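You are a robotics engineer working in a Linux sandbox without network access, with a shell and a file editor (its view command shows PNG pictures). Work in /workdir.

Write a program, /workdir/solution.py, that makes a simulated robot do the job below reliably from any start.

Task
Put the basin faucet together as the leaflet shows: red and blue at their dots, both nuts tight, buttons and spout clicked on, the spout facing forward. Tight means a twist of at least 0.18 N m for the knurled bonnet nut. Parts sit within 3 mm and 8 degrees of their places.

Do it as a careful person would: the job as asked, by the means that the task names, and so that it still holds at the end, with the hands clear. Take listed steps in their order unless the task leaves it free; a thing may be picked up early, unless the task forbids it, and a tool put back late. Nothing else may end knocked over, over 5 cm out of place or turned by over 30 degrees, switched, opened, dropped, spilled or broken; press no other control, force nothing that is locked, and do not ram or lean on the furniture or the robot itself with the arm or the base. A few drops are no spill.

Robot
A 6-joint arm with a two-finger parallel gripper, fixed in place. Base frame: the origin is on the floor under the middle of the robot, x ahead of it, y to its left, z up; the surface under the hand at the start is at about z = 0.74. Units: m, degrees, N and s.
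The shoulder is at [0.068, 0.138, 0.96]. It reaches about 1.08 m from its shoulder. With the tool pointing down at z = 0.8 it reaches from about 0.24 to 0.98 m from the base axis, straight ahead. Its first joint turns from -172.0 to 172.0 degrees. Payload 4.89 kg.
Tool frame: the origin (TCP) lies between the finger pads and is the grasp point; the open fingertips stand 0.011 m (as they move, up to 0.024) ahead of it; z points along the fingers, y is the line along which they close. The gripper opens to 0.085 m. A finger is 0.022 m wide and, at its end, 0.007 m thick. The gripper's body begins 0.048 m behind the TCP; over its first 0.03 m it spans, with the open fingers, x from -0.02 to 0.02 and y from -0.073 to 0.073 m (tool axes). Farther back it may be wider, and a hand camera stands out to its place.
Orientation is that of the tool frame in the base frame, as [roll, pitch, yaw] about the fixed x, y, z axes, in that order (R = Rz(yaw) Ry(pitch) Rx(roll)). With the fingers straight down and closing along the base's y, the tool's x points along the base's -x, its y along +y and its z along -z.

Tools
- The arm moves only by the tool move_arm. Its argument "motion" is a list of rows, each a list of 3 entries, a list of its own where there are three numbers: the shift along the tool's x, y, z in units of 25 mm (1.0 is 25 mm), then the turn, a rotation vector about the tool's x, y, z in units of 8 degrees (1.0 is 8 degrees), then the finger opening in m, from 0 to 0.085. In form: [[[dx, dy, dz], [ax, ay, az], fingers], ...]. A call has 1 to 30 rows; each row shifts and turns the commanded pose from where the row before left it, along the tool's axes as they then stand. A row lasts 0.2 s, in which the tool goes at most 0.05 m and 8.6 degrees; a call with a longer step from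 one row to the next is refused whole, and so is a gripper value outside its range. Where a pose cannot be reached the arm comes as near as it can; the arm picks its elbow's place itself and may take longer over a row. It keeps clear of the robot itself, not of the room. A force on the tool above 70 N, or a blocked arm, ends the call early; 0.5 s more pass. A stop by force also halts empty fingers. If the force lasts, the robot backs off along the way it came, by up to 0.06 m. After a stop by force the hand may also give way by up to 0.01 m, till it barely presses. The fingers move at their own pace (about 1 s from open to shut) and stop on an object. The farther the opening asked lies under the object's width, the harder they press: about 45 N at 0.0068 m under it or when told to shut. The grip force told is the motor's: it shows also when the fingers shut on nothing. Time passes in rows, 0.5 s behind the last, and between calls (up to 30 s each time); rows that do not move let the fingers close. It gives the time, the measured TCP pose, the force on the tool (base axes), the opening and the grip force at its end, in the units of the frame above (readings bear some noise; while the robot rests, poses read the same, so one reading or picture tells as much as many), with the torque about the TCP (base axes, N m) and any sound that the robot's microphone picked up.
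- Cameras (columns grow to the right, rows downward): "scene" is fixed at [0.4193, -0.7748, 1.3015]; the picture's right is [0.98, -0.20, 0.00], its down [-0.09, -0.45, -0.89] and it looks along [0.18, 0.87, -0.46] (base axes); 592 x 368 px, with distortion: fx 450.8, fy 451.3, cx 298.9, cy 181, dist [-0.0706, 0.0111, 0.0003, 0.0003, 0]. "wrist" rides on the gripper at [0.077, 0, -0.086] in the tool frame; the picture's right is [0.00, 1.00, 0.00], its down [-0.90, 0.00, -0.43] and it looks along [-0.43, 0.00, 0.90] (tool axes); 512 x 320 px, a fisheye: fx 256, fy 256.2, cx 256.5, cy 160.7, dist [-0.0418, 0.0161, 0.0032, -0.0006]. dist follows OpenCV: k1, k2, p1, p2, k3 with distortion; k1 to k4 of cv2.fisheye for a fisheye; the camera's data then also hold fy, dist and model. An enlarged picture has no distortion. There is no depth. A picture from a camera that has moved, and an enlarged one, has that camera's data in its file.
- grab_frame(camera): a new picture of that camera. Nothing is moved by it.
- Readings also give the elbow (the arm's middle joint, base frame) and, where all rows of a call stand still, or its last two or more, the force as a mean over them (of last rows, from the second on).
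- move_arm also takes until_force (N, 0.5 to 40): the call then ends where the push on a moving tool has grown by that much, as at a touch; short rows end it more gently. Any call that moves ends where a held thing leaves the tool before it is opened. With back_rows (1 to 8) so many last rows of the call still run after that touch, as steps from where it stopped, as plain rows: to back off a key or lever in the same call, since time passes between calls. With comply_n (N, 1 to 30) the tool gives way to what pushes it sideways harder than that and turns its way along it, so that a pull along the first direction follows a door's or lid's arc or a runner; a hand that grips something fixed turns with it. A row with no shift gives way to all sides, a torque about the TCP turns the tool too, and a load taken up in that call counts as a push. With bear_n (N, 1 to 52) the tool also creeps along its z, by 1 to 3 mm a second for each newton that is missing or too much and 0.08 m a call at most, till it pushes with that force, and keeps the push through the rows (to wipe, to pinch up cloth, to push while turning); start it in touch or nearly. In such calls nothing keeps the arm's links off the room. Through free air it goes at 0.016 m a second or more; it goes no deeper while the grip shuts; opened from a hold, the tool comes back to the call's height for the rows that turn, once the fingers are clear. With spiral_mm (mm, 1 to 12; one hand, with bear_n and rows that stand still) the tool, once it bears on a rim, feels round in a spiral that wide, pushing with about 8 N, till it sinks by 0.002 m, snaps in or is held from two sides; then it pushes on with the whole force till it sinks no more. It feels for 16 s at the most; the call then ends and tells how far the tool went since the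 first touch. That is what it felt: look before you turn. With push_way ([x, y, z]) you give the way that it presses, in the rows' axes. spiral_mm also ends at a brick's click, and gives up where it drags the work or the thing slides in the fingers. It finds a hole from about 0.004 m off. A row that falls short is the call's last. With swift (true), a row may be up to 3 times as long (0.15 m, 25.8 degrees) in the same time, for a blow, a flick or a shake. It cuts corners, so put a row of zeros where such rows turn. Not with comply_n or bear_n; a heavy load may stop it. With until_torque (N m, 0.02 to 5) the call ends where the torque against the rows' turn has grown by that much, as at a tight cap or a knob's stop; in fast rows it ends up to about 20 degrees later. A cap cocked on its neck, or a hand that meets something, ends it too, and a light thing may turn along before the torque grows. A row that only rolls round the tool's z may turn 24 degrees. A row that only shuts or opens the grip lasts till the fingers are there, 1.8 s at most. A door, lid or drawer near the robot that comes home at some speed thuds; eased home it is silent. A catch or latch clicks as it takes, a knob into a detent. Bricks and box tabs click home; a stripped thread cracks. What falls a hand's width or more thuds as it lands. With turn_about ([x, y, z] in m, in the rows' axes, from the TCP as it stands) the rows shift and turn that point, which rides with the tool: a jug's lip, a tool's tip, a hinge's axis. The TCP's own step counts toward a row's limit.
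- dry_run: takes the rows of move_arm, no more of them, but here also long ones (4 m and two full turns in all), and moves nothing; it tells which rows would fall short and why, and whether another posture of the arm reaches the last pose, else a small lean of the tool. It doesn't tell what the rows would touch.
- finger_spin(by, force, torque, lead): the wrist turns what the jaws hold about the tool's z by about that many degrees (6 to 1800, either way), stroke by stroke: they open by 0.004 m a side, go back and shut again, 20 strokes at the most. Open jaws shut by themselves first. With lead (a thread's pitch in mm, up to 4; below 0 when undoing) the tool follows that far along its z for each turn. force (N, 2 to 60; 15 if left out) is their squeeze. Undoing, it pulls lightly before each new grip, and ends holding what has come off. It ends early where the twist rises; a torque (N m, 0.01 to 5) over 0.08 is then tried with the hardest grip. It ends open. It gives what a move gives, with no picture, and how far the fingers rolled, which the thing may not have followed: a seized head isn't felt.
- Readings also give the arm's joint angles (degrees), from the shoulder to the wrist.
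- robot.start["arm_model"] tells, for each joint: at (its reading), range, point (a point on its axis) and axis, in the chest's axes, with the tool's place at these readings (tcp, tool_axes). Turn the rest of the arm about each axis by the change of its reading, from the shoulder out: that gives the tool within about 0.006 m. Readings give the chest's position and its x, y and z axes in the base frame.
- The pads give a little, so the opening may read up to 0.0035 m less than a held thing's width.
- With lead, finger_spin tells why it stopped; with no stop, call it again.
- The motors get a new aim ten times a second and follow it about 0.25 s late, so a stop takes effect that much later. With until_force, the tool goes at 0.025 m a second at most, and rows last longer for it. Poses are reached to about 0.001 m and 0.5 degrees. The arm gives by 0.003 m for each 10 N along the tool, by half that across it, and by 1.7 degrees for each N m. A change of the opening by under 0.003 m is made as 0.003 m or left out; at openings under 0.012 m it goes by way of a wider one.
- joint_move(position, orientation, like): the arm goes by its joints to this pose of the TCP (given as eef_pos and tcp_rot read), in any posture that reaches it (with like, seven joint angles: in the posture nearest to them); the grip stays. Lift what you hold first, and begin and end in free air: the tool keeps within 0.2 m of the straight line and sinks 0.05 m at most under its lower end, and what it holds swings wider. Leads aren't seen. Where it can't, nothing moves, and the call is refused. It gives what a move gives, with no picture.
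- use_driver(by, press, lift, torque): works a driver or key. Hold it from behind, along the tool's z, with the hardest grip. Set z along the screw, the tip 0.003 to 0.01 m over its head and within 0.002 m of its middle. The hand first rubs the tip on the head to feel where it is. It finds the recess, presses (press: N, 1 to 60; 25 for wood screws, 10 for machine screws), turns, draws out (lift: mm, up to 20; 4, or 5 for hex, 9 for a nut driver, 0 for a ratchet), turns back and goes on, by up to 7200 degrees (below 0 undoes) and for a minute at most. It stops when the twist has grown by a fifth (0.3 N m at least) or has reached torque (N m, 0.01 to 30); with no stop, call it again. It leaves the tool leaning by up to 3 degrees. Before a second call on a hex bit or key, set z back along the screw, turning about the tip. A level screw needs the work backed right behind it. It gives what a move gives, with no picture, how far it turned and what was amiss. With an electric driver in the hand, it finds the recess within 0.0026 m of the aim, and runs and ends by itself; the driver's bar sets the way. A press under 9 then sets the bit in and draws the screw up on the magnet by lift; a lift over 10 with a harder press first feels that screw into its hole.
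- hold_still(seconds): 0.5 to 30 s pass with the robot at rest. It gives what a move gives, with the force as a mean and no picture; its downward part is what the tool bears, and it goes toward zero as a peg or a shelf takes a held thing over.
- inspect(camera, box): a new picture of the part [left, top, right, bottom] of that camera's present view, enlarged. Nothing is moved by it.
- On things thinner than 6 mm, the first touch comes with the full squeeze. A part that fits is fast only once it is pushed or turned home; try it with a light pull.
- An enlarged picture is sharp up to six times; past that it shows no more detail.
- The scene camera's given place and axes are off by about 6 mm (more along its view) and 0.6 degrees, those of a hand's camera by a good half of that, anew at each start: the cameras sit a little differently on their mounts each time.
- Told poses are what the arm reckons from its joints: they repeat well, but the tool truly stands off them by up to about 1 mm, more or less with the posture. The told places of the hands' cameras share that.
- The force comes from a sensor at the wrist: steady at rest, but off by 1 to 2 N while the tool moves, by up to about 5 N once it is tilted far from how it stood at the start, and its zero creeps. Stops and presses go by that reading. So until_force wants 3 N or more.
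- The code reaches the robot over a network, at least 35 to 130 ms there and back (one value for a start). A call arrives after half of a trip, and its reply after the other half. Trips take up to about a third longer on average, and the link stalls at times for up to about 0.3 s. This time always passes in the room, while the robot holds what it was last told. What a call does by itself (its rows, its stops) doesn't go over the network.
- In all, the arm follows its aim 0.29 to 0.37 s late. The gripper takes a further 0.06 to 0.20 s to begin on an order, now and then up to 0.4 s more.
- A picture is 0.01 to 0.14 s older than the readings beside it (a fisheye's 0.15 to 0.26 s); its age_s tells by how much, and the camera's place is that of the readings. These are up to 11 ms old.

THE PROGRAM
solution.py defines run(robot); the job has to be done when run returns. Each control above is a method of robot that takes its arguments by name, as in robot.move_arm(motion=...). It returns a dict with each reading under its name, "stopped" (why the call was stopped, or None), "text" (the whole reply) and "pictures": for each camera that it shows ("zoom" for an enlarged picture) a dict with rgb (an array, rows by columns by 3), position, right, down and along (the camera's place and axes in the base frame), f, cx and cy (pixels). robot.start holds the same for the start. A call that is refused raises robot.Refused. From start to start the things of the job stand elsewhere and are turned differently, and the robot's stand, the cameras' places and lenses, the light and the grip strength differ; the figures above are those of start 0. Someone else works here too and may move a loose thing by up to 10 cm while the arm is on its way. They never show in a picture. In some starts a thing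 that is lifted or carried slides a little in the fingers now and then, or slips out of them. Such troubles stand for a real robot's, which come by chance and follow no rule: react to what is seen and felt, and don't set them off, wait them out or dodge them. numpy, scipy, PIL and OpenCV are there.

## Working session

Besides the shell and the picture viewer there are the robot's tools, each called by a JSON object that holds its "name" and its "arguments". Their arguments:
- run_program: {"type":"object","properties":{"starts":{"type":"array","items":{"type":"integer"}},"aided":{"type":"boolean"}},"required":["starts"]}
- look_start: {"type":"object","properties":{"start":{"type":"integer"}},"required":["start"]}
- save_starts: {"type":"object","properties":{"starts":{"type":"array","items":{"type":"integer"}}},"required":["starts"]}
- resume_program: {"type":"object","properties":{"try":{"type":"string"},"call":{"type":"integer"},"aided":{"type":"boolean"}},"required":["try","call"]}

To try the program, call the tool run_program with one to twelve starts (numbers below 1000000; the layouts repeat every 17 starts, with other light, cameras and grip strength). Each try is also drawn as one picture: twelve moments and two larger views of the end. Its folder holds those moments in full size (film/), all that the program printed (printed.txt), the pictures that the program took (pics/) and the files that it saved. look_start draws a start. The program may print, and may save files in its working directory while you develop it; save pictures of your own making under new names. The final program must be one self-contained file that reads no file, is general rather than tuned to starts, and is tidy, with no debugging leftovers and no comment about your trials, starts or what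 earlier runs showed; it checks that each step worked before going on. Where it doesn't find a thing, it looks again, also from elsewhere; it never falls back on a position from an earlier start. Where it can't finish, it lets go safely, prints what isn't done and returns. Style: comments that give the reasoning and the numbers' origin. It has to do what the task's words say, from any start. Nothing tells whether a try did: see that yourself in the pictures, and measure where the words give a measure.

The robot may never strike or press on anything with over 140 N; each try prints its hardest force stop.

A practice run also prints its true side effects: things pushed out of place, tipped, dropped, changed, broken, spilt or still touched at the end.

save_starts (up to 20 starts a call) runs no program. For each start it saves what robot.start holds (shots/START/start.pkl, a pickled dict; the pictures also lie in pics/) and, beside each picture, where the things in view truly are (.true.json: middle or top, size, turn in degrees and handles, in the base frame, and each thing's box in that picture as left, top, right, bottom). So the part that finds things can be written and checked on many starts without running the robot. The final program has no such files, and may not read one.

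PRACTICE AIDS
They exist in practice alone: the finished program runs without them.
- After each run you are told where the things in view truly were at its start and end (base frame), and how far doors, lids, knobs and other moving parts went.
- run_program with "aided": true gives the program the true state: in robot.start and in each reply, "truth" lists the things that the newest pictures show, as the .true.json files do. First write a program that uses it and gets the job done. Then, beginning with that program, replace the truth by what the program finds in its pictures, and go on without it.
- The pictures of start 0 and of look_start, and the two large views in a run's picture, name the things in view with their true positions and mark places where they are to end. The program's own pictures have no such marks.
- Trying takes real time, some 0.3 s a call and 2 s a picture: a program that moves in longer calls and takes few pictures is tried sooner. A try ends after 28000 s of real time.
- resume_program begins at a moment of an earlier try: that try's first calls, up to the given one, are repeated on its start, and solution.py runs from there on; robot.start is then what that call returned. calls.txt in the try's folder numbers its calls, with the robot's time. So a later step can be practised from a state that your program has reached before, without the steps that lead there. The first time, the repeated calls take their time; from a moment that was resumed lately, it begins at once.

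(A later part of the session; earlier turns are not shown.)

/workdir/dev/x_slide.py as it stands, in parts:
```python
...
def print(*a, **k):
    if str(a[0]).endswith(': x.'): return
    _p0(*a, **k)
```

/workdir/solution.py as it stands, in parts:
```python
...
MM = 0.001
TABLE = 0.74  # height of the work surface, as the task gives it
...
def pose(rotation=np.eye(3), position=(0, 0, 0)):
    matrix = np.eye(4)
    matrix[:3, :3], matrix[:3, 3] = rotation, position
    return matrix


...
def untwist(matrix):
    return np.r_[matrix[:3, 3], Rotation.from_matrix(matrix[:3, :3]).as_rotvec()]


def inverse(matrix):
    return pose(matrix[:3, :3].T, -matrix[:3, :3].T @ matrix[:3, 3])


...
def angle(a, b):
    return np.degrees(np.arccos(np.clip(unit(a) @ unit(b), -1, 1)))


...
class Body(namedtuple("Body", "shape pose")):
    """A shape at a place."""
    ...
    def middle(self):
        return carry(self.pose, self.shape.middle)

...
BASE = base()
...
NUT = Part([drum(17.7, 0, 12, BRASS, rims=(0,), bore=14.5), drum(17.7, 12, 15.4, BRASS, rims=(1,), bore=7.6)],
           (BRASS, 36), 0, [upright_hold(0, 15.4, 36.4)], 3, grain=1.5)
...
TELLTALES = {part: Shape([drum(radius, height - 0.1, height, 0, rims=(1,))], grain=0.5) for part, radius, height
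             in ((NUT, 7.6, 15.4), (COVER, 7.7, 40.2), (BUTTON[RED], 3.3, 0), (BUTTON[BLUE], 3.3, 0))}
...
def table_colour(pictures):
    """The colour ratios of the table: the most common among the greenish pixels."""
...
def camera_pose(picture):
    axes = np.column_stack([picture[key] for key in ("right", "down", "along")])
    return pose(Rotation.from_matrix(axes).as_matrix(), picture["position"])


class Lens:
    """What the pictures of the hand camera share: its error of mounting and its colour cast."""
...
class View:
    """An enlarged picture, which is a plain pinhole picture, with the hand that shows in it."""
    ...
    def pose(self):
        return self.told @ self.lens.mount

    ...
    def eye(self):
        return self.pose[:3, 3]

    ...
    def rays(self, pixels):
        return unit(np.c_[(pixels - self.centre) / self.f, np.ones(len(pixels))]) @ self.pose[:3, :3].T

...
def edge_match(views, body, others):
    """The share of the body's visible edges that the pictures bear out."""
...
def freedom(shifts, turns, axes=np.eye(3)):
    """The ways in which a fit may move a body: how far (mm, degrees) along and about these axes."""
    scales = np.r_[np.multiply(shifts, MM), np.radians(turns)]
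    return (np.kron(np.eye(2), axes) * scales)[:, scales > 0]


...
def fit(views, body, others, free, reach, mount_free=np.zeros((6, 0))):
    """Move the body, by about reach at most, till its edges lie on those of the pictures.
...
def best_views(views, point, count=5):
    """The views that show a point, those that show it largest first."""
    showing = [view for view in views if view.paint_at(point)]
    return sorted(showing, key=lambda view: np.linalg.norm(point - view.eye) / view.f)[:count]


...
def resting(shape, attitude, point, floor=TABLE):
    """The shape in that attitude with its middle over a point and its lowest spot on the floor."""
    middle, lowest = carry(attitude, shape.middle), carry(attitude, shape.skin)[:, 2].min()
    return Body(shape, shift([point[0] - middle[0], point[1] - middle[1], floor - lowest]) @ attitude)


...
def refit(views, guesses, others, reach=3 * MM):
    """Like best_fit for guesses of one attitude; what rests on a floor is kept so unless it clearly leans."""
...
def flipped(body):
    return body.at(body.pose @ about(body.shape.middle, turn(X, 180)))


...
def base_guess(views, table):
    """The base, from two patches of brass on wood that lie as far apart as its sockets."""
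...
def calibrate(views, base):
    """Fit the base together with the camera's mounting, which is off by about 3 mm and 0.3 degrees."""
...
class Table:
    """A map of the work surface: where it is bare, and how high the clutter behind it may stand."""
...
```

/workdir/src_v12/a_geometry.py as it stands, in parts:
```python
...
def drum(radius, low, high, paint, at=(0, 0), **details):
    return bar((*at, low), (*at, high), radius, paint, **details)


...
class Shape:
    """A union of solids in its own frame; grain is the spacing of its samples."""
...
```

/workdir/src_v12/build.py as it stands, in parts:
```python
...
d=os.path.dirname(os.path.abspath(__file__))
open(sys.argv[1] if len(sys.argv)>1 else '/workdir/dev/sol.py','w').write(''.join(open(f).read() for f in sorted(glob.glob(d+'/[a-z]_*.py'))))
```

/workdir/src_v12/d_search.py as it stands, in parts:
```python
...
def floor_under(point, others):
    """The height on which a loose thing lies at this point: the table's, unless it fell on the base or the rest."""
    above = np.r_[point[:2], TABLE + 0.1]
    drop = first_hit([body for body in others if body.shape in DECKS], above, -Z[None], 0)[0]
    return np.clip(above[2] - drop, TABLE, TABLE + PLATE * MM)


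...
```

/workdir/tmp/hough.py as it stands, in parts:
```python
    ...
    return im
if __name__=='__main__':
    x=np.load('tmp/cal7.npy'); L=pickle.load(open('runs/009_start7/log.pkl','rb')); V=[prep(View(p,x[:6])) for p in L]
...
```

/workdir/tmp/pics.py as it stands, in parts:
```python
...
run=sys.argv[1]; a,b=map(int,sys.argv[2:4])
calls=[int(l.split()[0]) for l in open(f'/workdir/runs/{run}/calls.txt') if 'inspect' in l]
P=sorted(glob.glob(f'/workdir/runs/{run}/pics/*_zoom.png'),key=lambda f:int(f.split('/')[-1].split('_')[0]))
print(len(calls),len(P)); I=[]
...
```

```bash
cd /workdir && cat src/g_scout.py; sed -n 60,250p src/h_hands.py
```

```text
def travel(arm, room, target):
    """Rise, swing round the first joint over the things on the way, and come down to the target."""
    kinematics, width = arm.kinematics, round(max(arm.opening, arm.width), 3)
    posture = kinematics.solve(target, 0)
    if posture is None:
        raise Setback("a place is out of reach")
    # Turning as the joints would keeps the wrist off its stops, whichever way round that is.
    first, last = np.clip(arm.angles(), *(kinematics.ranges + [1, -1]).T), posture[0]
    ends = np.array([kinematics.polar(arm.aim[:3, 3]), kinematics.polar(target[:3, 3])])

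    def swing(ends, share):
        return (shift(kinematics.point(*(ends[0] + share * (ends[1] - ends[0]))))
                @ kinematics.attitude(first + share * (last - first)))

    shares = np.linspace(0, 1, 15)
    direct = np.array([swing(ends, share) for share in shares])
    corners = np.vstack([gripper(width).corners] + ([carry(arm.held.pose, arm.held.shape.corners)] if arm.held else []))
    level = room.top_near(direct[:, :3, 3]) + 0.025 - (direct[:, 2, :3] @ corners.T).min()
    for higher, inward in sorted(itertools.product((0, 0.05, 0.1, 0.18), (0, 0.03, 0.07, 0.12, 0.2)), key=sum):
        # The arm is freest in the middle of its reach.
        aloft = ends + np.clip(MID_REACH - ends[:, :1], -inward, inward) * X
        way = functools.partial(swing, np.maximum(aloft, [0, -np.inf, level + higher]))
        if all(room.clearance(way(share), width, spare=0) > 0.012 for share in shares):
            step = 0.025 if arm.held else 0.04
            # The arm lags and cuts corners, so it rests for a row at each.
            return arm.move([*straight(arm.aim, way(0), step), way(0), *paced(way, step), way(1),
                             *straight(way(1), target, 0.025)])
    raise Setback("no clear way for the arm")


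# ------------------------------------------------------------ looking about

class Scout:
    """Takes the camera round and keeps the world's picture of the things up to date."""

    def __init__(self, arm, world):
        self.arm, self.world, self.lens = arm, world, None

    def view(self, point=None, size=None):
        return View(self.arm.picture(point, size), self.lens, self.arm.tool, round(self.arm.width, 3))

    def survey(self, radius, lean, bearings):
        """Wide views from an arc 0.33 m over the table, which is above all that stands on it."""
        arm, shots = self.arm, []
        arm.opening = WIDE_OPEN
        for bearing in bearings:
            # On the far left the arm has to keep farther out.
            tools = [shift(arm.kinematics.point(radius + more, bearing, TABLE + 0.33)) @ tool_attitude(bearing, lean)
                     for more in (0, 0.04, 0.08, 0.12)]
            with contextlib.suppress(Setback):  # the views overlap, so one may be missed
                travel(arm, self.world.room(), next(filter(arm.kinematics.solve, tools), tools[0]))
                shots.append((arm.picture(), arm.tool))
        if not shots:
            raise Setback("the camera can't be brought over the table")
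        self.lens = self.lens or Lens(table_colour([picture for picture, _ in shots]))
        return [View(picture, self.lens, tool, WIDE_OPEN) for picture, tool in shots]

    def survey_far(self):
        """The back of the table, from those places of an outer arc that lie over it."""
        kinematics, table = self.arm.kinematics, self.world.table
        bearings = kinematics.polar(self.world.things["base"].middle())[1] + np.arange(54, -55, -18)
        return self.survey(0.72, -12, [bearing for bearing in bearings
                                       if table.at(table.top, kinematics.point(0.72, bearing, TABLE))])

    def look_round(self, point, size, count, hidden_by=()):
        """Close-ups of a point from directions as different as the arm and the room allow."""
        arm, room = self.arm, self.world.room()
        arm.opening, options = WIDE_OPEN, []
        for yaw, lean in itertools.product(range(0, 360, 15), range(-20, 61, 10)):
            attitude = tool_attitude(yaw, lean)
            # The hand stays above the standing spout, the tallest of the things that may not be known yet.
            for distance in (0.3, 0.36):
                tool = shift(point - carry(attitude @ arm.camera, distance * Z)) @ attitude
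                if carry(tool, gripper(WIDE_OPEN).corners)[:, 2].min() > TABLE + 0.145:
                    if room.clearance(tool, WIDE_OPEN) > 0.025:
                        options.append((tool, (tool @ arm.camera)[:3, 2], arm.kinematics.solve(tool)[0][5]))
                    break
        # What stands within 0.02 m of the point is its seat, which hides a part only partly.
        options = [o for o in options
                   if first_hit(hidden_by, point - 0.3 * o[1], o[1][None], 4 * MM)[0] > 0.28] or options
        # Views 45 degrees apart place a point well enough; past that, the least turning of the wrist decides.
        roll = arm.angles()[5]
        chosen = sorted(options, key=lambda o: angle(o[1], -Z) + 0.1 * abs(o[2] - roll))[:1]
        while len(chosen) < min(count, len(options)):
            chosen.append(max(options, key=lambda o: min(45 if count < 4 else 90, *(angle(o[1], c[1]) for c in chosen))
                              - 0.05 * abs(o[2] - roll)))
        views = []
        for tool, _, _ in sorted(chosen, key=lambda o: o[2] * np.sign(-roll)):
            with contextlib.suppress(Setback):  # the other views will do
                travel(arm, room, tool)
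                views.append(self.view(point, size))
        if not views:
            raise Setback("the camera can't be brought there")
        return views

    def find_base(self):
        """Find the base and, on it, how the camera sits on the hand. Returns the wide views taken."""
        # The scene camera is set up to look at the work, so the search starts where its axis meets the table.
        scene = camera_pose(self.arm.robot.start["pictures"]["scene"])
        focus = scene[:3, 3] + scene[:3, 2] * (TABLE - scene[2, 3]) / scene[2, 2]
        bearing, views = self.arm.kinematics.polar(focus)[1], []
        for radius, offsets in ((0.48, np.arange(-54, 55, 18)), (0.6, np.arange(63, -64, -18))):
            views += self.survey(radius, 0, bearing + offsets)
            table = Table(views, focus)
            score, base = base_guess(views, table)
            if score < LIKELY:
                continue
            table.mark_clutter(base, [base])
            self.world.table, self.world.things["base"] = table, base
            close = self.look_round(base.middle(), 0.28, 7)
            base = calibrate(close + best_views(views, base.middle()), base)
            if quality(close, base, []) > LIKELY:
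                self.world.things["base"] = base
                return views
        raise Setback("the faucet's base is not to be seen")

    def open_up(self):
        """Find the base, map the table and take stock of the kit."""
        world = self.world
        views = self.find_base()
        views += self.survey_far()
        world.table = Table(views, world.things["base"].middle())
        self.search(views, "rest")
        world.table.mark_clutter(world.things["base"], world.others())
        # The spout is hard to see against the leaflet and is the worst obstacle, so it gets more views.
        world.last_seen["spout"] = world.things.get("rest", world.things["base"]).middle()
        views += self.look_round(world.last_seen["spout"], 0.4, 5)
        doubtful = self.search_all(views, KIT)
        for name in doubtful:
            with contextlib.suppress(Setback):  # it is sought again when its turn comes
                self.locate(name)

    def search_all(self, views, names, radius=np.inf):
        """Seek these things and return those that remain in doubt.

        One piece of chrome is easily taken for another. So the clear finds come
        first: they explain patches that the others might be drawn to.
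        """
        for least in (SURE, FAINT):
            missing = [name for name in names if name not in self.world.things]
            scores = {name: self.search(views, name, least, radius)
                      for name in missing if name != "spout" or least < SURE}
        return [name for name, score in scores.items() if score < (SURE if name == "spout" else LIKELY)]

    def likely_spots(self, views, name, radius):
        """Patches of a part's paint that the other things leave unexplained."""
        world, table, part = self.world, self.world.table, KIT[name]
        reach = np.linalg.norm((table.grid - world.kinematics.shoulder)[..., :2], axis=-1)
        near = np.linalg.norm((table.grid - world.last_seen.get(name, table.grid))[..., :2], axis=-1) < radius
        free = near & table.top & (reach < 1.15) & ~footprint(world.others(name), table.grid, 0.002)
        spots = patches(views, table.grid + min(1.5 * part.middle[2], 0.04) * Z, part.mark, part.size, free, 4)
        if name in world.last_seen:
            # Fallen, it lies lower and its chrome may mirror anything.
            paint = GREY | WOOD | BRASS | BLACK if part.mark == GREY else part.mark
            low = patches(views, table.grid + part.size / 3 * Z, paint, part.size, free, 4)
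            spots += [spot for spot in low if all(np.linalg.norm((spot - other)[:2]) > 0.01 for other in spots)]
            near &= ~footprint(world.others(name, "base", "rest"), table.grid, 0)
            for stand in (body for body in world.others() if body.shape in DECKS):
                spots += patches(views, table.grid + (DECKS[stand.shape] + part.size / 4) * Z, part.mark, part.size,
                                 near & footprint([stand], table.grid, 0), 4)
        return spots

    def search(self, views, name, least=FAINT, radius=np.inf):
        """Seek a thing in these views, and note it if its quality is the least asked.

        One that has been seen before may have fallen; it is sought within radius of where it was.
        """
        world, table, fallen = self.world, self.world.table, name in self.world.last_seen
        others, part, rest = world.others(), KIT.get(name), world.things.get("rest")
        if name == "rest":
            found = [find_rest(views, table, others)]
        elif part is SPOUT:
            found = [find_spout(views, table, world.last_seen[name], others, 1)]
        else:
            found = [find_part(views, part, self.likely_spots(views, name, radius), others, fallen)]
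        if part is ROD and rest:
            found.append(refit(views, [Body(ROD, rest.pose @ shift(np.r_[HOLDER, 12] * MM))], others))
        if part in (COVER, HANDLE) and fallen and best_of(found)[0] < SURE:
            found.append(find_on_plate(views, part, world.things["base"], others))
        score, body = best_of(found)
        if score > least:
            world.things[name] = body
        return score

    def confirm(self, name):
        """Look closely at a part where it is thought to be, and place it exactly. Tells whether it is there."""
        world = self.world
        body, others = world.things[name], world.others(name)
        part, middle = body.shape, body.middle()
        if part is SPOUT:
            views = self.look_round(middle, 0.24, 6)
            # Its two ends look so much alike that even a good fit may have them swapped.
            found = best_of([best_fit(views, [body], others, ANY_WAY, 6 * MM),
                             find_spout(views, world.table, middle, others, 10)])
        else:
            views = self.look_round(middle, 2 * part.radius + 0.04, 2, others)
            found = refit(views, spun(body), others, 4 * MM)
            if found[0] < max(SURE, credible(part)) or not upright(found[1]) or ends_swapped(views, found[1], others):
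                views += self.look_round(middle, 2 * part.radius + 0.04, 4, others)
                body = best_of([refit(views, [found[1]], others), find_part(views, part, [middle], others, True)])[1]
                found = refit(views, spun(flipped(body) if ends_swapped(views, body, others) else body), others)
        there = found[0] > credible(part)
        if there:
            world.things[name] = found[1]
        return there

    def locate(self, name):
        """Seek a part where it was, then round about there, then all over the table. Tells whether it was found."""
        world = self.world
        if name in world.things:
            world.last_seen[name] = world.things[name].middle()
            if self.confirm(name):
                return True
        base = world.things["base"].middle()
        last_seen = world.last_seen.setdefault(name, base)
        for attempt in range(3):
            world.things.pop(name, None)
            if attempt == 1:
                bearing = self.arm.kinematics.polar(base)[1]
                views = self.survey(0.48, 0, bearing + np.arange(-54, 55, 18)) + self.survey_far()
            else:
                views = self.look_round(np.r_[last_seen[:2], TABLE + 0.02], 0.24 if attempt else 0.36, 5)
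            self.search_all(views, [*self.forget_moved(views), name], np.inf if attempt == 1 else 0.2)
            if name in world.things and self.confirm(name):
                return True
        world.things.pop(name, None)
        return False

    def forget_moved(self, views):
        """Drop the loose things that these views no longer show at their places, and return their names."""
        world, moved = self.world, []
        for name, body in world.things.items():
            near = best_views(views, body.middle())
            if name != "base" and name not in world.mounted and len(near) > 2:
                moved += [name] * bool(refit(near, [body], world.others(name))[0] < FAINT)
        world.last_seen.update((name, world.things.pop(name).middle()) for name in moved)
        return moved
                    near = np.vstack([part.skin[::5], part.skin[abs(part.skin - on_line[index]).max(1) < 0.018]])
                    if Body(closed, place).distance(near).min() > -0.3 * MM:
                        grips += [Grip(place, hold.width, opening, costs[index] + cost, False)
                                  for opening, cost in openings(hold.width)]
                        break
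    return sorted(grips, key=lambda grip: grip.cost)


def access(room, tool, grip):
    """What it costs to come to a grip or to leave it: the less room, the more; inf if there is none."""
    if room.kinematics.solve(tool) is None:
        return np.inf
    cost = 0
    for place, width in ((tool, round(grip.width, 3)), (tool, grip.opening),
                         (tool @ shift(-APPROACH / 2 * Z), grip.opening), (tool @ shift(-APPROACH * Z), grip.opening),
                         (shift(APPROACH * Z) @ tool, round(grip.width, 3))):
        clearance = room.clearance(place, width)
        if clearance < 2 * MM:
            return np.inf
        cost += 0.5 * (1 - clearance / room.AMPLE) ** 4
    return cost


def awkwardness(room, spot, attitude):
    """A cost for laying a part down so that the next grip, at a slant from its top end, has little room."""
    top = attitude[:2, 2]
    tool = shift(spot + 0.025 * Z) @ tool_attitude(heading(top), 55 * np.linalg.norm(top))
    return 3 * min(access(room, tool, Grip(tool, WIDE_OPEN / 2, WIDE_OPEN / 2, 0, False)), 1)


def likeness(tool, other):
    """1 for two poses in which the fingers stand alike, fading over 20 mm or 20 degrees."""
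    apart = abs(inverse(tool) @ other) - np.eye(4)
    return np.exp(-((apart / [0.5, 0.5, 0.5, 0.02]) ** 2).sum())


Plan = namedtuple("Plan", "cost grip goal")


class Hands:
    """Takes parts up, sees how they lie in the fingers, and puts them down."""

    def __init__(self, arm, world, scout):
        self.arm, self.world, self.scout = arm, world, scout
        self.name = None  # of the part that the fingers are at
        self.grip = None  # the last one taken
        self.taken = self.lifted = None  # the tool's poses at that grip and after the lift from it
        self.failed = []  # the tool's poses at grips that came to nothing

    def plan(self, name, grips, goals, finally_at=None):
        """The best way to take a part and to bring it to one of the goals (pose and cost), or None.

        With finally_at, the wrist must be able to turn the part on from the goal to that pose.
        """
        body, room, solve = self.world.things[name], self.world.room(name), self.arm.kinematics.solve
        best = Plan(np.inf, None, None)
        for grip in grips:
            if grip.cost >= best.cost:
                break
            tool = body.pose @ grip.pose
            # A grip that has come to nothing is avoided, and after a second time it is given up.
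            failures = sum(likeness(tool, failed) for failed in self.failed)
            cost = grip.cost + access(room, tool, grip) + failures
            if cost >= best.cost or failures > 1.5:
                continue
            roll = solve(tool)[0][5]
            cost += abs(roll - self.arm.angles()[5]) / 900
            rolls = {index: posture[0][5] for index, (goal, _) in enumerate(goals)
                     if (posture := solve(goal @ grip.pose))}
            if finally_at is not None:
                last = solve(finally_at @ grip.pose)
                rolls = {index: there for index, there in rolls.items() if last and abs(last[0][5] - there) < 180}
            reachable = [(cost + goals[index][1] + abs(there - roll) / 900, index) for index, there in rolls.items()]
            for so_far, index in sorted(reachable)[:8]:
                goal = goals[index][0]
                if so_far < best.cost and (total := so_far + access(room, goal @ grip.pose, grip)) < best.cost:
                    best = Plan(total, grip, goal)
        return best if best.grip else None

    def close_on(self, name, grip):
        """Go to a part, check that it is still there, and close the fingers on it."""
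        arm, world = self.arm, self.world
        body = world.things[name]
        tool = body.pose @ grip.pose
        self.grip, arm.opening = grip, grip.opening
        self.failed.append(tool)
        travel(arm, world.room(), tool @ shift(-APPROACH * Z))
        view = self.scout.view(body.middle(), 2 * body.shape.radius + 0.02)
        score, seen = best_fit([view], [body], world.others(name), freedom((3, 3, 0), (0, 0, 0)), 3 * MM)
        if score < 0.8 * LIKELY or np.linalg.norm(seen.middle() - body.middle()) > 4 * MM:
            raise Setback("it is no longer where it was seen")
        self.name = name
        if arm.feel(tool, 7) or np.linalg.norm((arm.tool - tool)[:3, 3]) > 3 * MM:
            raise Setback("the fingers met something on their way")
        # 7 mm under a rigid part's width gives the full squeeze; the soft seal gives way by as much.
        arm.grip(grip.width - 7 * MM)
        if body.shape is not SEAL and not -4 * MM < arm.width - grip.width < 1 * MM:
            raise Setback("the fingers did not close on it")
        # The fingers centre the part between them; the other ways it lies as the tool came to stand.
        arm.held = body.at(shift((inverse(arm.tool) @ tool)[:3, 3] * [1, 0, 1]) @ inverse(grip.pose))
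        self.taken, self.lifted = tool, shift(APPROACH * Z) @ tool
        del world.things[name], self.failed[-1]

    def lift(self, plumb):
        """Raise the held part; unless plumb, at the slant that best frees it from what it leans on."""
        arm, room, way = self.arm, self.world.room(), Z
        if not plumb:
            ways = [Z] + [unit(Z + slant * out) for slant in (0.4, 1) for out in circle(1, 1)]
            width = round(arm.width, 3)

            def freeness(way):
                tools = [shift(way * far) @ arm.tool for far in np.linspace(0.01, APPROACH, 5)]
                return 0.02 * way[2] + sum(min(room.distance(arm.held.at(tool @ arm.held.pose)),
                                               room.clearance(tool, width), 8 * MM) for tool in tools)
            way = max(ways, key=freeness)
        self.lifted = shift(APPROACH * way) @ arm.aim
        if arm.feel(self.lifted, 14):
            raise Setback("it is caught on something")

    def check_held(self):
        """See how the part lies in the fingers: it may have slid or swung between the pads."""
        arm, others, axes = self.arm, self.world.others(), self.arm.tool[:3, :3]
        shape = squeezed_seal(arm.held.pose[1, :3]) if arm.held.shape is SEAL else arm.held.shape
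        body = Body(shape, self.held_pose())
        if shape is SPOUT:  # from so near, a picture of all of it would be too coarse
            views = [self.scout.view(carry(body.pose, end), 0.075) for end in SPOUT_ENDS]
        else:
            views = [self.scout.view(body.middle(), 2 * shape.radius + 0.025)]
        play = freedom((0.3, 0.2, 0.3), (0.3, 0, 0.3) if not self.grip.working else (0, 0, 0), axes)
        score, seen = best_fit(views, [body], others, play, 2 * MM)
        # Its weight can only slide it down between the pads, and swing the lopsided spout about them.
        pads, closing = carry(arm.tool, (fingertip(arm.width) - 6 * MM) * Z), axes[:, 1]
        sinking = unit(closing[2] * closing - Z)
        swings = (0, -7, 7, -16, 16) if shape is SPOUT else (0,)
        # A slide along the line of sight can't be told from one picture; it will be felt.
        slides = (0, 3, 6, 10) if angle(sinking, pads - views[0].eye) > 20 else (0,)
        free = np.column_stack([play, np.r_[sinking, 0, 0, 0] * max(slides) / 3 * MM,
                                np.r_[np.cross(closing, body.middle() - pads), closing] * np.radians(max(swings) / 3)])
        guesses = [body.at(shift(slid * MM * sinking) @ about(pads, turn(closing, swung)) @ body.pose)
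                   for slid in slides for swung in swings]
        moved_score, moved = best_fit(views, guesses, others, free, 3 * MM)
        if max(score, moved_score) < 0.8 * FAINT:
            raise Setback("it can't be made out in the fingers")
        # One picture misjudges depth by 2 mm and tilt by 4 degrees, so only more than that is believed.
        change = untwist(inverse(seen.pose) @ moved.pose)
        if moved_score > max(score + 0.07, LIKELY) and (np.linalg.norm(moved.middle() - seen.middle()) > 2 * MM
                                                        or np.linalg.norm(change[3:]) > np.radians(4)):
            seen = moved
        arm.held = arm.held.at(inverse(arm.tool) @ seen.pose)

    def held_pose(self):
        return self.arm.tool @ self.arm.held.pose

    def over(self, goal, height):
        """The tool's pose that has the held part so high over a goal."""
        return shift(height * Z) @ goal @ inverse(self.arm.held.pose)

    def hover(self, goal, height):
        """Carry the held part to so high over a goal, and set it right there by a look."""
        travel(self.arm, self.world.room(), self.over(goal, height))
        self.check_held()
        self.arm.move(straight(self.arm.aim, self.over(goal, height), 0.01))

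    def let_go(self, place=None):
        """Open and withdraw. place is where the part comes to lie, if not just as it was last seen in the fingers."""
        arm = self.arm
        self.world.things[self.name], arm.held = arm.held.at(self.held_pose() if place is None else place), None
        arm.grip(self.grip.opening)
        self.withdraw()

    def touch(self, name, grip):
        """Bring the empty fingertips down on top of a part, as the grip tells."""
        self.grip, tool = grip, self.world.things[name].pose @ grip.pose
        travel(self.arm, self.world.room(), shift(APPROACH * Z) @ tool)
        self.name = name
        self.arm.grip(grip.opening)
        if not self.arm.feel(shift(-4 * MM * Z) @ tool, 5, 2 * MM):
            raise Setback("the fingertips do not feel it")

    def withdraw(self):
        self.name = None
        self.arm.feel(self.arm.aim @ shift(-APPROACH * Z), 12)

    def clear(self):
        """After a setback, get the hand empty and clear; a part that is still in it goes back the way it came."""
        arm = self.arm
        if arm.held:
            arm.unload()
            try:
                arm.feel(shift(APPROACH * Z) @ arm.aim, 14)
                travel(arm, self.world.room(), self.lifted)
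```

```bash
cd /workdir && ls dev tmp/*.py | head -120; cat runs/080_start371/pics/003_zoom.json; sed -n 95,204p src/e_arm.py; nproc
```

```text
tmp/a.py
tmp/b.py
tmp/c.py
tmp/c1.py
tmp/c2.py
tmp/data.py
tmp/dims.py
tmp/e.py
tmp/e1.py
tmp/e2.py
tmp/e3.py
tmp/e4.py
tmp/e5.py
tmp/ed.py
tmp/hough.py
tmp/lib.py
tmp/m2.py
tmp/mont.py
tmp/pics.py
tmp/q.py
tmp/sheet.py
tmp/spd.py
tmp/t.py
tmp/t1.py
tmp/t10.py
tmp/t11.py
tmp/t12.py
tmp/t13.py
tmp/t2.py
tmp/t3.py
tmp/t4.py
tmp/t5.py
tmp/t6.py
tmp/t7.py
tmp/t8.py
tmp/t9.py
tmp/t_held.py
tmp/x.py

dev:
__pycache__
absent.py
arm1.py
ins.py
insp.py
last
lib0.py
mc.py
mc2.py
mk.sh
plans.py
seals.py
sol.py
spouteval.py
spoutset.py
tail.py
tr
vis0.py
widths.py
x_deck.py
x_drop.py
x_hem.py
x_open.py
x_r.py
x_seal.py
x_slide.py
x_slip.py
x_t.py
{"position": [0.3907, -0.2307, 1.1558], "right": [0.5769, 0.8168, 0.0043], "down": [0.7351, -0.5215, 0.4331], "along": [0.356, -0.2468, -0.9013], "f": 284.7, "cx": 256.9, "cy": 257.4, "age_s": 0.214}    The rows of move_arm add up on a commanded pose that is never told, and the
    tool sticks up to 0.6 mm and 0.3 degrees off it. So that pose, the aim, is
    tracked here and corrected by the readings with a Kalman filter.
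    """

    def __init__(self, robot):
        self.robot, self.kinematics = robot, Kinematics(robot.start)
        self.opening = WIDE_OPEN
        self.held = None  # the part in the fingers, as a body in the tool frame
        self.clicked = False  # whether a click has been heard since this was last cleared
        self.note(robot.start, resync=True)
        self.fisheye = robot.start["pictures"]["wrist"]
        self.camera = inverse(self.tool) @ camera_pose(self.fisheye)

    def note(self, reply, resync=False):
        self.reply, self.width = reply, reply["grip_width"]
        self.force = np.array(reply["ft_force"])
        self.clicked |= any(word in str(reply.get("heard")) for word in ("snap", "click"))
        self.tool = pose(Rotation.from_euler("xyz", reply["tcp_rot"], degrees=True).as_matrix(), reply["eef_pos"])
        if resync:
            self.aim, self.doubt = self.tool, np.diag(np.repeat([1 * MM, 0.006], 3) ** 2)

    def angles(self):
        return np.delete(self.reply["joint angles"], 2)

    def correct_aim(self, travelled):
        # An error in the aim's turn becomes one of position as the tool travels.
        growth = np.eye(6)
        growth[:3, 3:] = np.cross(travelled, np.eye(3))
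        self.doubt = growth @ self.doubt @ growth.T + np.diag(np.repeat([0.1 * MM, 0.0003], 3) ** 2)
        surprise = np.r_[(self.tool - self.aim)[:3, 3], untwist(self.tool @ inverse(self.aim))[3:]]
        # Over 2 mm or 1 degree is more than sticking explains: the aim has been lost.
        self.doubt += np.diag(surprise ** 2 * (abs(surprise) > np.repeat([2 * MM, 0.017], 3)))
        gain = self.doubt @ np.linalg.inv(self.doubt + np.diag(np.repeat([0.5 * MM, 0.004], 3) ** 2))
        change = gain @ surprise
        self.aim = pose((twist(change) @ self.aim)[:3, :3], self.aim[:3, 3] + change[:3])
        self.doubt -= gain @ self.doubt

    def follow(self, poses, steer=True, **options):
        """Go through the poses, one a row. Returns why the robot stopped early, or None."""
        while poses:
            # A correction of the aim may have made the first step too long for one row.
            poses = straight(self.aim, poses[0], 0.045) + poses[1:]
            stretch = [self.aim, *poses[:30]]
            moves = [untwist(inverse(a) @ b) for a, b in zip(stretch, stretch[1:])]
            rows = [[(move[:3] / 0.025).tolist(), (np.degrees(move[3:]) / 8).tolist(), float(self.opening)]
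                    for move in moves]
            reply = self.robot.move_arm(motion=rows, **options)
            self.aim, bearing = stretch[-1], "bear_n" in options
            stopped = reply["stopped"] or "out of reach" in reply["text"] and "a place is out of reach"
            self.note(reply, resync=bool(stopped) or bearing)
            if not stopped:
                poses = poses[30:]
                if steer and not bearing:
                    self.correct_aim((stretch[-1] - stretch[0])[:3, 3])
            elif "left the tool" in stopped and self.held:
                self.held = None
                raise Setback("it slipped out of the fingers")
            elif "left the tool" in stopped and not bearing:
                # Fingers that have only pushed a part are told of its leaving too; they go on.
                poses = poses[np.argmin([abs(place - self.aim).sum() for place in poses[:30]]):]
            elif "out of reach" in stopped:
                raise Setback(stopped)
            else:
                return stopped
        return None

    def move(self, poses):
        """Go through free air; a stop there is a setback."""
        if stopped := self.follow(poses):
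            raise Setback(stopped)

    def feel(self, target, force, step=4 * MM):
        """Go straight toward the target till something pushes back so hard. Tells whether it did.

        The stop comes a row and a half late, which adds 5 N for each mm of step.
        """
        return bool(self.follow(straight(self.aim, target, step), steer=False, until_force=force))

    def bear(self, force, poses=None, **options):
        """Push straight down with that force, for two seconds or while going through the poses."""
        self.follow(poses or [self.aim] * 10, bear_n=force, push_way=(-self.aim[2, :3]).tolist(), **options)

    def unload(self):
        """Back the aim out of what is pressed; the arm gives 3 mm for each 10 N, half that sideways."""
        self.follow([shift(self.force * [0.15, 0.15, 0.3] * MM) @ self.aim], steer=False)
        self.note(self.reply, resync=True)

    def fingertips(self):
        return carry(self.tool, fingertip(self.width) * Z)

    def grip(self, opening):
        self.opening = opening
        self.follow([self.aim], steer=False)

    def picture(self, point=None, size=None):
        """An enlarged picture, size wide at that point; without a point, the widest square one."""
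        box = [96, 0, 416, 320]
        if point is not None:
            local = carry(inverse(self.tool @ self.camera), point)
            tilt = np.radians(angle(local, Z))
            bent = tilt * np.polyval([*self.fisheye["dist"][::-1], 1], tilt ** 2)
            middle = [self.fisheye["cx"], self.fisheye["cy"]] + self.fisheye["f"] * bent * unit(local[:2])
            # A box of 64 pixels is enlarged a little past the six times at which it stays sharp.
            half = np.clip(self.fisheye["f"] * size / 2 / np.linalg.norm(local), 32, 160)
            middle = np.clip(middle, half, [512 - half, 320 - half])
            box = np.r_[middle - half, middle + half].astype(int).tolist()
        # Pictures are up to 0.26 s older than the readings, so the arm has to be at rest.
        self.note(self.robot.hold_still(seconds=0.5))
        return self.robot.inspect(camera="wrist", box=box)["pictures"]["zoom"]
2
```

```bash
cd /workdir && cat > dev/ends.py <<'EOF'
import sys,glob,json,cv2,numpy as np,pickle,os
sys.path.insert(0,'/workdir')
import solution as S
from solution import *
def load(run):
    calls=[int(l.split()[0]) for l in open(f'/workdir/runs/{run}/calls.txt') if 'inspect' in l]
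    P=sorted(glob.glob(f'/workdir/runs/{run}/pics/*_zoom.png'),key=lambda f:int(f.split('/')[-1].split('_')[0]))
    return dict(zip(calls[-len(P):],P))
CAM=pose(Rotation.from_matrix(np.column_stack([[0,1,0],[-0.902,0,-0.432],[-0.432,0,0.902]])).as_matrix(),[0.077,0,-0.086])
def pic(p):
    d=json.load(open(p[:-4]+'.json')); d['rgb']=cv2.imread(p)[...,::-1].copy(); return d
def view(p,lens,w=0.085):
    d=pic(p); return View(d,lens,camera_pose(d)@inverse(CAM),w)
def calib(run):
    f=f'/workdir/tmp/cal_{run}.pkl'
    if os.path.exists(f):
        g,m,b=pickle.load(open(f,'rb')); lens=Lens(g); lens.mount=m; return lens,Body(BASE,b)
    P=list(load(run).values())
    n=next(i for i,p in enumerate(P) if json.load(open(p[:-4]+'.json'))['f']>300)
    lens=Lens(table_colour([pic(p) for p in P[:n]]))
    views=[view(p,lens) for p in P[:n]]
    scene=camera_pose(json.load(open(f'/workdir/runs/{run}/pics/000_scene.json')))
    focus = scene[:3, 3] + scene[:3, 2] * (TABLE - scene[2, 3]) / scene[2, 2]
    table=Table(views,focus); score,base=base_guess(views,table)
    close=[view(p,lens) for p in P[n:n+7]]
    base=calibrate(close+best_views(views,base.middle()),base)
    pickle.dump((lens.green,lens.mount,base.pose),open(f,'wb'))
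    return lens,base
if __name__=='__main__':
    run='080_start371'; lens,base=calib(run); P=load(run); others=[base]
    print(untwist(lens.mount).round(4))
    for cs,spot in (((195,198),(0.429,0.396)),((235,238),None),((279,282),None),((323,326),None),((367,370),None),((411,414),None)):
        V=[view(P[c],lens) for c in cs]
        v=V[1]; r=v.rays(np.array([v.size/2]))[0]; spot=v.eye+r*(0.748-v.eye[2])/r[2]
        sc,b=refit(V,[resting(NUT,np.eye(4),spot)],others,4*MM)
        print(cs,round(sc,2),b.middle().round(4), 'flipped',round(refit(V,[flipped(b)],others)[0],2))
        for twin in (b,flipped(b)):
            rim = Body(TELLTALES[NUT], twin.pose)
            level = freedom((5, 5, 0), (0, 0, 0), twin.pose[:3, :3])
            print('   ',[(round(angle(v.eye - rim.middle(), rim.middle() - twin.middle())),round(edge_match([v], fit([v], rim, others, level, 1.5 * MM), others),2)) for v in V])
EOF
time python3 dev/ends.py
```

```text
[ 0.0023  0.0009 -0.0054  0.0021 -0.0088  0.0036]
(195, 198) 0.82 [0.4299 0.3902 0.7477] flipped 0.73
    [(46, np.float64(0.89)), (5, np.float64(0.87))]
    [(136, np.float64(0.41)), (175, np.float64(0.64))]
(235, 238) 0.81 [0.4965 0.4422 0.7477] flipped 0.83
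    [(46, np.float64(0.66)), (5, np.float64(0.89))]
    [(136, np.float64(0.54)), (176, np.float64(0.49))]
(279, 282) 0.76 [0.4981 0.4411 0.7477] flipped 0.77
    [(47, np.float64(0.66)), (4, np.float64(0.83))]
    [(135, np.float64(0.6)), (176, np.float64(0.61))]
(323, 326) 0.75 [0.4982 0.442  0.7477] flipped 0.76
    [(46, np.float64(0.56)), (5, np.float64(0.83))]
    [(136, np.float64(0.57)), (175, np.float64(0.57))]
(367, 370) 0.77 [0.499  0.4423 0.7477] flipped 0.78
    [(47, np.float64(0.66)), (5, np.float64(0.83))]
    [(135, np.float64(0.6)), (175, np.float64(0.6))]
(411, 414) 0.73 [0.4997 0.4434 0.7477] flipped 0.75
    [(46, np.float64(0.62)), (5, np.float64(0.84))]
    [(136, np.float64(0.32)), (175, np.float64(0.57))]
real	0m12.044s
user	0m11.070s
sys	0m1.031s
```

```bash
cd /workdir && cat > dev/ends2.py <<'EOF'
import sys; sys.path.insert(0,'/workdir/dev')
from ends import *
def ring(r,h): return Shape([drum(r,h-0.1,h,0,rims=(1,))],grain=0.5)
R={r:ring(r,15.4) for r in (7.6,14.5,15.0,16.2)}
for run in sys.argv[1:]:
    lens,base=calib(run); P=load(run); others=[base]; cs=sorted(P)
    J={c:json.load(open(P[c][:-4]+'.json')) for c in cs}
    for a,b_ in zip(cs,cs[1:]):
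        if b_-a>4 or not all(1500<J[c]['f']<1900 for c in (a,b_)): continue
        top=[c for c in (a,b_) if J[c]['along'][2]<-0.94]
        if not top: continue
        im=cv2.imread(P[top[0]]).astype(float); h=im.shape[0]//2
        m=im[h-90:h+90,h-90:h+90].reshape(-1,3)
        if ((m[:,2]>m[:,1])&(m[:,0]<0.55*m[:,1])).mean()<0.4: continue
        V=[view(P[c],lens) for c in (a,b_)]
        v=V[(a,b_).index(top[0])]; r=v.rays(np.array([v.size/2]))[0]; spot=v.eye+r*(0.748-v.eye[2])/r[2]
        if floor_under(spot,others)>TABLE+0.01: continue
        sc,b=refit(V,[resting(NUT,np.eye(4),spot)],others,6*MM)
        if sc<0.6: continue
        level = freedom((5, 5, 0), (0, 0, 0), b.pose[:3, :3])
        print(run,a,b_,round(sc,2),' | '.join(f"{angle(v.eye-b.middle(),Z):3.0f}: "+' '.join(f"{edge_match([v],fit([v],Body(s,b.pose),others,level,1.5*MM),others):.2f}" for s in R.values()) for v in sorted(V,key=lambda v:-angle(v.eye-b.middle(),Z))),flush=True)
EOF
cat runs/080_start371/pics/232_zoom.json; echo
export OMP_NUM_THREADS=1 OPENBLAS_NUM_THREADS=1
(timeout 280 python3 dev/ends2.py 080_start371 080_start36{6,7,8,9} 080_start370 080_start372 079_start36{0,1,2} 076_start3{49,50,51,52,53} > tmp/e_a.txt 2>&1 &
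timeout 280 python3 dev/ends2.py 080_start37{3,4,5,6,7} 079_start36{3,4,5} 076_start3{42,54,55,56,57,58,59} > tmp/e_b.txt 2>&1; wait); cat tmp/e_a.txt tmp/e_b.txt
```

```text
{"position": [0.4956, 0.351, 0.9017], "right": [-0.5009, -0.8655, -0.0024], "down": [-0.7816, 0.4511, 0.4307], "along": [-0.3717, 0.2177, -0.9025], "f": 1171.0, "cx": 263.1, "cy": 239.7, "age_s": 0.237}
080_start371 164 167 0.82  45: 0.84 0.23 0.36 0.39 |   5: 0.88 0.21 0.21 0.19
080_start371 195 198 0.82  45: 0.89 0.34 0.30 0.46 |   5: 0.87 0.23 0.26 0.40
080_start371 235 238 0.81  45: 0.67 0.88 0.69 0.87 |   5: 0.89 0.83 0.62 0.77
080_start371 279 282 0.76  46: 0.63 0.75 0.74 0.57 |   4: 0.83 0.68 0.73 0.61
080_start371 323 326 0.75  45: 0.57 0.74 0.72 0.57 |   5: 0.83 0.65 0.74 0.61
080_start371 367 370 0.77  46: 0.67 0.70 0.73 0.58 |   5: 0.84 0.72 0.71 0.63
080_start371 411 414 0.73  45: 0.61 0.75 0.73 0.56 |   5: 0.84 0.67 0.73 0.62
080_start366 165 168 0.88  45: 0.81 0.29 0.32 0.49 |   5: 0.79 0.22 0.23 0.39
080_start366 191 194 0.92  54: 0.00 0.00 0.00 0.00 |   4: 0.78 0.22 0.23 0.40
080_start366 194 197 0.9  46: 0.85 0.23 0.22 0.42 |   4: 0.78 0.22 0.23 0.38
080_start367 227 230 0.91  46: 0.87 0.26 0.25 0.43 |   4: 0.80 0.25 0.26 0.42
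080_start367 252 255 0.8  50: 0.00 0.00 0.00 0.00 |   4: 0.86 0.33 0.32 0.34
080_start367 255 258 0.86  46: 0.87 0.07 0.27 0.32 |   4: 0.84 0.31 0.33 0.34
080_start368 164 167 0.91  46: 0.86 0.25 0.24 0.46 |   4: 0.87 0.17 0.18 0.39
080_start368 192 195 0.93  46: 0.87 0.10 0.10 0.35 |   4: 0.81 0.32 0.29 0.29
080_start369 152 155 0.9  46: 0.84 0.25 0.25 0.44 |   4: 0.84 0.22 0.21 0.39
080_start369 178 181 0.67  45: 0.00 0.00 0.00 0.00 |   4: 0.85 0.28 0.27 0.27
080_start369 181 184 0.89  46: 0.84 0.27 0.27 0.27 |   4: 0.79 0.26 0.27 0.26
080_start369 200 203 0.87  46: 0.86 0.15 0.14 0.39 |   5: 0.80 0.23 0.22 0.40
080_start370 170 173 0.93  46: 0.88 0.27 0.28 0.46 |   4: 0.87 0.23 0.23 0.40
080_start370 202 205 0.92  46: 0.90 0.24 0.24 0.46 |   4: 0.78 0.29 0.28 0.26
080_start372 163 166 0.89  45: 0.85 0.06 0.07 0.35 |   5: 0.86 0.04 0.05 0.28
080_start372 189 192 0.89  40: 0.00 0.00 0.00 0.00 |   5: 0.86 0.07 0.07 0.31
080_start372 192 195 0.85  45: 0.90 0.05 0.05 0.32 |   5: 0.86 0.07 0.07 0.29
080_start372 239 242 0.85  45: 0.90 0.04 0.24 0.32 |   5: 0.86 0.08 0.08 0.32
079_start360 332 335 0.81  55: 0.00 0.00 0.00 0.00 |   4: 0.85 0.17 0.19 0.36
079_start360 335 338 0.76  46: 0.73 0.03 0.24 0.28 |   4: 0.82 0.16 0.17 0.35
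079_start361 332 335 0.86  45: 0.88 0.05 0.27 0.32 |   5: 0.84 0.07 0.07 0.31
079_start361 365 368 0.88  45: 0.89 0.07 0.23 0.30 |   5: 0.85 0.05 0.04 0.29
079_start361 390 393 0.91  61: 0.00 0.00 0.00 0.00 |   5: 0.82 0.05 0.05 0.29
079_start361 393 396 0.83  45: 0.87 0.05 0.05 0.28 |   5: 0.82 0.05 0.05 0.29
079_start361 426 429 0.83  45: 0.78 0.02 0.23 0.31 |   5: 0.83 0.06 0.06 0.31
079_start361 445 448 0.84  45: 0.87 0.23 0.24 0.32 |   5: 0.85 0.09 0.08 0.32
079_start362 182 185 0.88  45: 0.89 0.04 0.21 0.29 |   5: 0.85 0.04 0.03 0.28
079_start362 229 232 0.9  63: 0.00 0.00 0.00 0.00 |   5: 0.80 0.04 0.05 0.29
079_start362 232 235 0.86  45: 0.86 0.20 0.21 0.29 |   5: 0.81 0.05 0.05 0.28
076_start349 167 170 0.9  45: 0.83 0.08 0.09 0.36 |   5: 0.84 0.06 0.08 0.30
076_start349 211 214 0.91  45: 0.00 0.00 0.00 0.00 |   5: 0.84 0.05 0.05 0.29
076_start349 214 217 0.86  45: 0.86 0.05 0.22 0.33 |   5: 0.84 0.04 0.04 0.28
076_start351 170 173 0.79  46: 0.87 0.15 0.29 0.32 |   4: 0.87 0.14 0.14 0.34
076_start351 195 198 0.92  31: 0.00 0.00 0.00 0.00 |   4: 0.86 0.21 0.17 0.18
076_start351 198 201 0.88  46: 0.84 0.08 0.07 0.32 |   4: 0.84 0.21 0.17 0.37
076_start352 160 163 0.9  45: 0.85 0.06 0.05 0.31 |   5: 0.86 0.06 0.06 0.30
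076_start352 204 207 0.91  46: 0.00 0.00 0.00 0.00 |   5: 0.83 0.05 0.05 0.30
076_start352 207 210 0.8  46: 0.87 0.04 0.24 0.30 |   4: 0.83 0.05 0.05 0.28
076_start352 226 229 0.92  46: 0.87 0.05 0.23 0.30 |   5: 0.88 0.03 0.03 0.25
076_start353 162 165 0.92  46: 0.89 0.06 0.06 0.30 |   4: 0.88 0.06 0.07 0.30
076_start353 191 194 0.86  63: 0.00 0.00 0.00 0.00 |   6: 0.88 0.10 0.10 0.33
076_start353 194 197 0.81  45: 0.90 0.06 0.26 0.30 |   6: 0.88 0.10 0.11 0.32
080_start373 178 181 0.87  45: 0.88 0.09 0.09 0.34 |   5: 0.77 0.08 0.11 0.31
080_start373 203 206 0.87  65: 0.00 0.00 0.00 0.00 |   5: 0.79 0.14 0.14 0.36
080_start373 206 209 0.77  45: 0.51 0.01 0.23 0.28 |   5: 0.79 0.14 0.14 0.35
080_start373 209 212 0.81  45: 0.51 0.01 0.23 0.28 |   5: 0.79 0.15 0.15 0.37
080_start373 212 215 0.82  45: 0.52 0.00 0.22 0.27 |   5: 0.79 0.15 0.15 0.36
080_start374 164 167 0.83  46: 0.85 0.17 0.16 0.36 |   4: 0.86 0.15 0.13 0.33
080_start374 193 196 0.91  46: 0.90 0.21 0.20 0.38 |   4: 0.85 0.24 0.24 0.22
080_start375 163 166 0.85  46: 0.80 0.20 0.19 0.41 |   4: 0.68 0.29 0.26 0.42
080_start375 189 192 0.9  63: 0.00 0.00 0.00 0.00 |   4: 0.80 0.24 0.24 0.41
080_start375 192 195 0.82  45: 0.84 0.20 0.19 0.42 |   4: 0.80 0.23 0.25 0.40
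080_start375 211 214 0.78  46: 0.84 0.20 0.20 0.41 |   4: 0.85 0.10 0.11 0.31
080_start376 158 161 0.9  45: 0.83 0.13 0.13 0.38 |   5: 0.87 0.09 0.08 0.31
080_start376 184 187 0.87  29: 0.00 0.00 0.00 0.00 |   5: 0.83 0.15 0.17 0.37
080_start376 187 190 0.9  45: 0.89 0.09 0.08 0.34 |   5: 0.83 0.16 0.17 0.37
080_start377 177 180 0.9  46: 0.85 0.08 0.07 0.33 |   4: 0.81 0.05 0.04 0.27
080_start377 205 208 0.86  45: 0.87 0.07 0.07 0.34 |   4: 0.78 0.11 0.12 0.33
079_start363 187 190 0.85  45: 0.84 0.04 0.21 0.31 |   5: 0.81 0.07 0.07 0.31
079_start363 234 237 0.87  41: 0.00 0.00 0.00 0.00 |   5: 0.78 0.06 0.07 0.31
079_start363 237 240 0.88  45: 0.86 0.04 0.26 0.31 |   5: 0.78 0.07 0.07 0.31
079_start364 188 191 0.87  46: 0.82 0.14 0.14 0.30 |   5: 0.83 0.16 0.15 0.36
079_start364 234 237 0.88  58: 0.00 0.00 0.00 0.00 |   4: 0.86 0.13 0.14 0.13
079_start364 237 240 0.92  46: 0.88 0.12 0.11 0.35 |   4: 0.83 0.14 0.12 0.34
079_start364 259 262 0.91  46: 0.86 0.15 0.16 0.35 |   4: 0.86 0.08 0.07 0.30
079_start364 301 304 0.84  46: 0.72 0.03 0.22 0.31 |   4: 0.88 0.16 0.16 0.36
079_start365 183 186 0.86  44: 0.89 0.02 0.21 0.32 |   5: 0.84 0.02 0.02 0.28
079_start365 230 233 0.83  63: 0.00 0.00 0.00 0.00 |   6: 0.84 0.04 0.04 0.28
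079_start365 233 236 0.86  44: 0.89 0.01 0.23 0.32 |   5: 0.78 0.04 0.04 0.30
076_start342 157 160 0.89  45: 0.86 0.16 0.15 0.34 |   5: 0.86 0.13 0.12 0.32
076_start342 186 189 0.85  28: 0.00 0.00 0.00 0.00 |   5: 0.84 0.17 0.18 0.39
076_start342 189 192 0.9  45: 0.90 0.11 0.11 0.35 |   5: 0.84 0.17 0.18 0.38
076_start354 167 170 0.84  45: 0.85 0.08 0.08 0.32 |   5: 0.79 0.12 0.11 0.32
076_start354 193 196 0.89  41: 0.00 0.00 0.00 0.00 |   4: 0.77 0.08 0.09 0.31
076_start354 196 199 0.85  46: 0.88 0.10 0.09 0.35 |   4: 0.78 0.08 0.09 0.31
076_start355 169 172 0.89  46: 0.85 0.34 0.33 0.47 |   4: 0.86 0.28 0.27 0.28
076_start356 247 250 0.9  46: 0.89 0.16 0.14 0.34 |   4: 0.83 0.17 0.16 0.35
076_start356 273 276 0.84  33: 0.00 0.00 0.00 0.00 |   6: 0.80 0.24 0.24 0.25
076_start356 276 279 0.88  46: 0.89 0.15 0.15 0.35 |   6: 0.80 0.25 0.24 0.42
076_start357 186 189 0.89  45: 0.85 0.04 0.04 0.31 |   5: 0.83 0.04 0.04 0.30
076_start357 218 221 0.88  45: 0.89 0.04 0.23 0.31 |   5: 0.84 0.06 0.06 0.30
076_start358 219 222 0.87  45: 0.85 0.07 0.28 0.33 |   5: 0.75 0.06 0.06 0.31
076_start358 245 248 0.85  56: 0.00 0.00 0.00 0.00 |   5: 0.75 0.10 0.08 0.31
076_start358 248 251 0.84  45: 0.84 0.06 0.27 0.32 |   5: 0.75 0.10 0.09 0.32
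076_start358 267 270 0.92  45: 0.86 0.10 0.10 0.36 |   5: 0.86 0.03 0.03 0.28
076_start359 166 169 0.82  45: 0.84 0.09 0.30 0.35 |   5: 0.86 0.06 0.08 0.31
076_start359 210 213 0.87  53: 0.00 0.00 0.00 0.00 |   5: 0.86 0.15 0.13 0.34
076_start359 213 216 0.9  45: 0.90 0.11 0.11 0.35 |   5: 0.86 0.15 0.13 0.33
```

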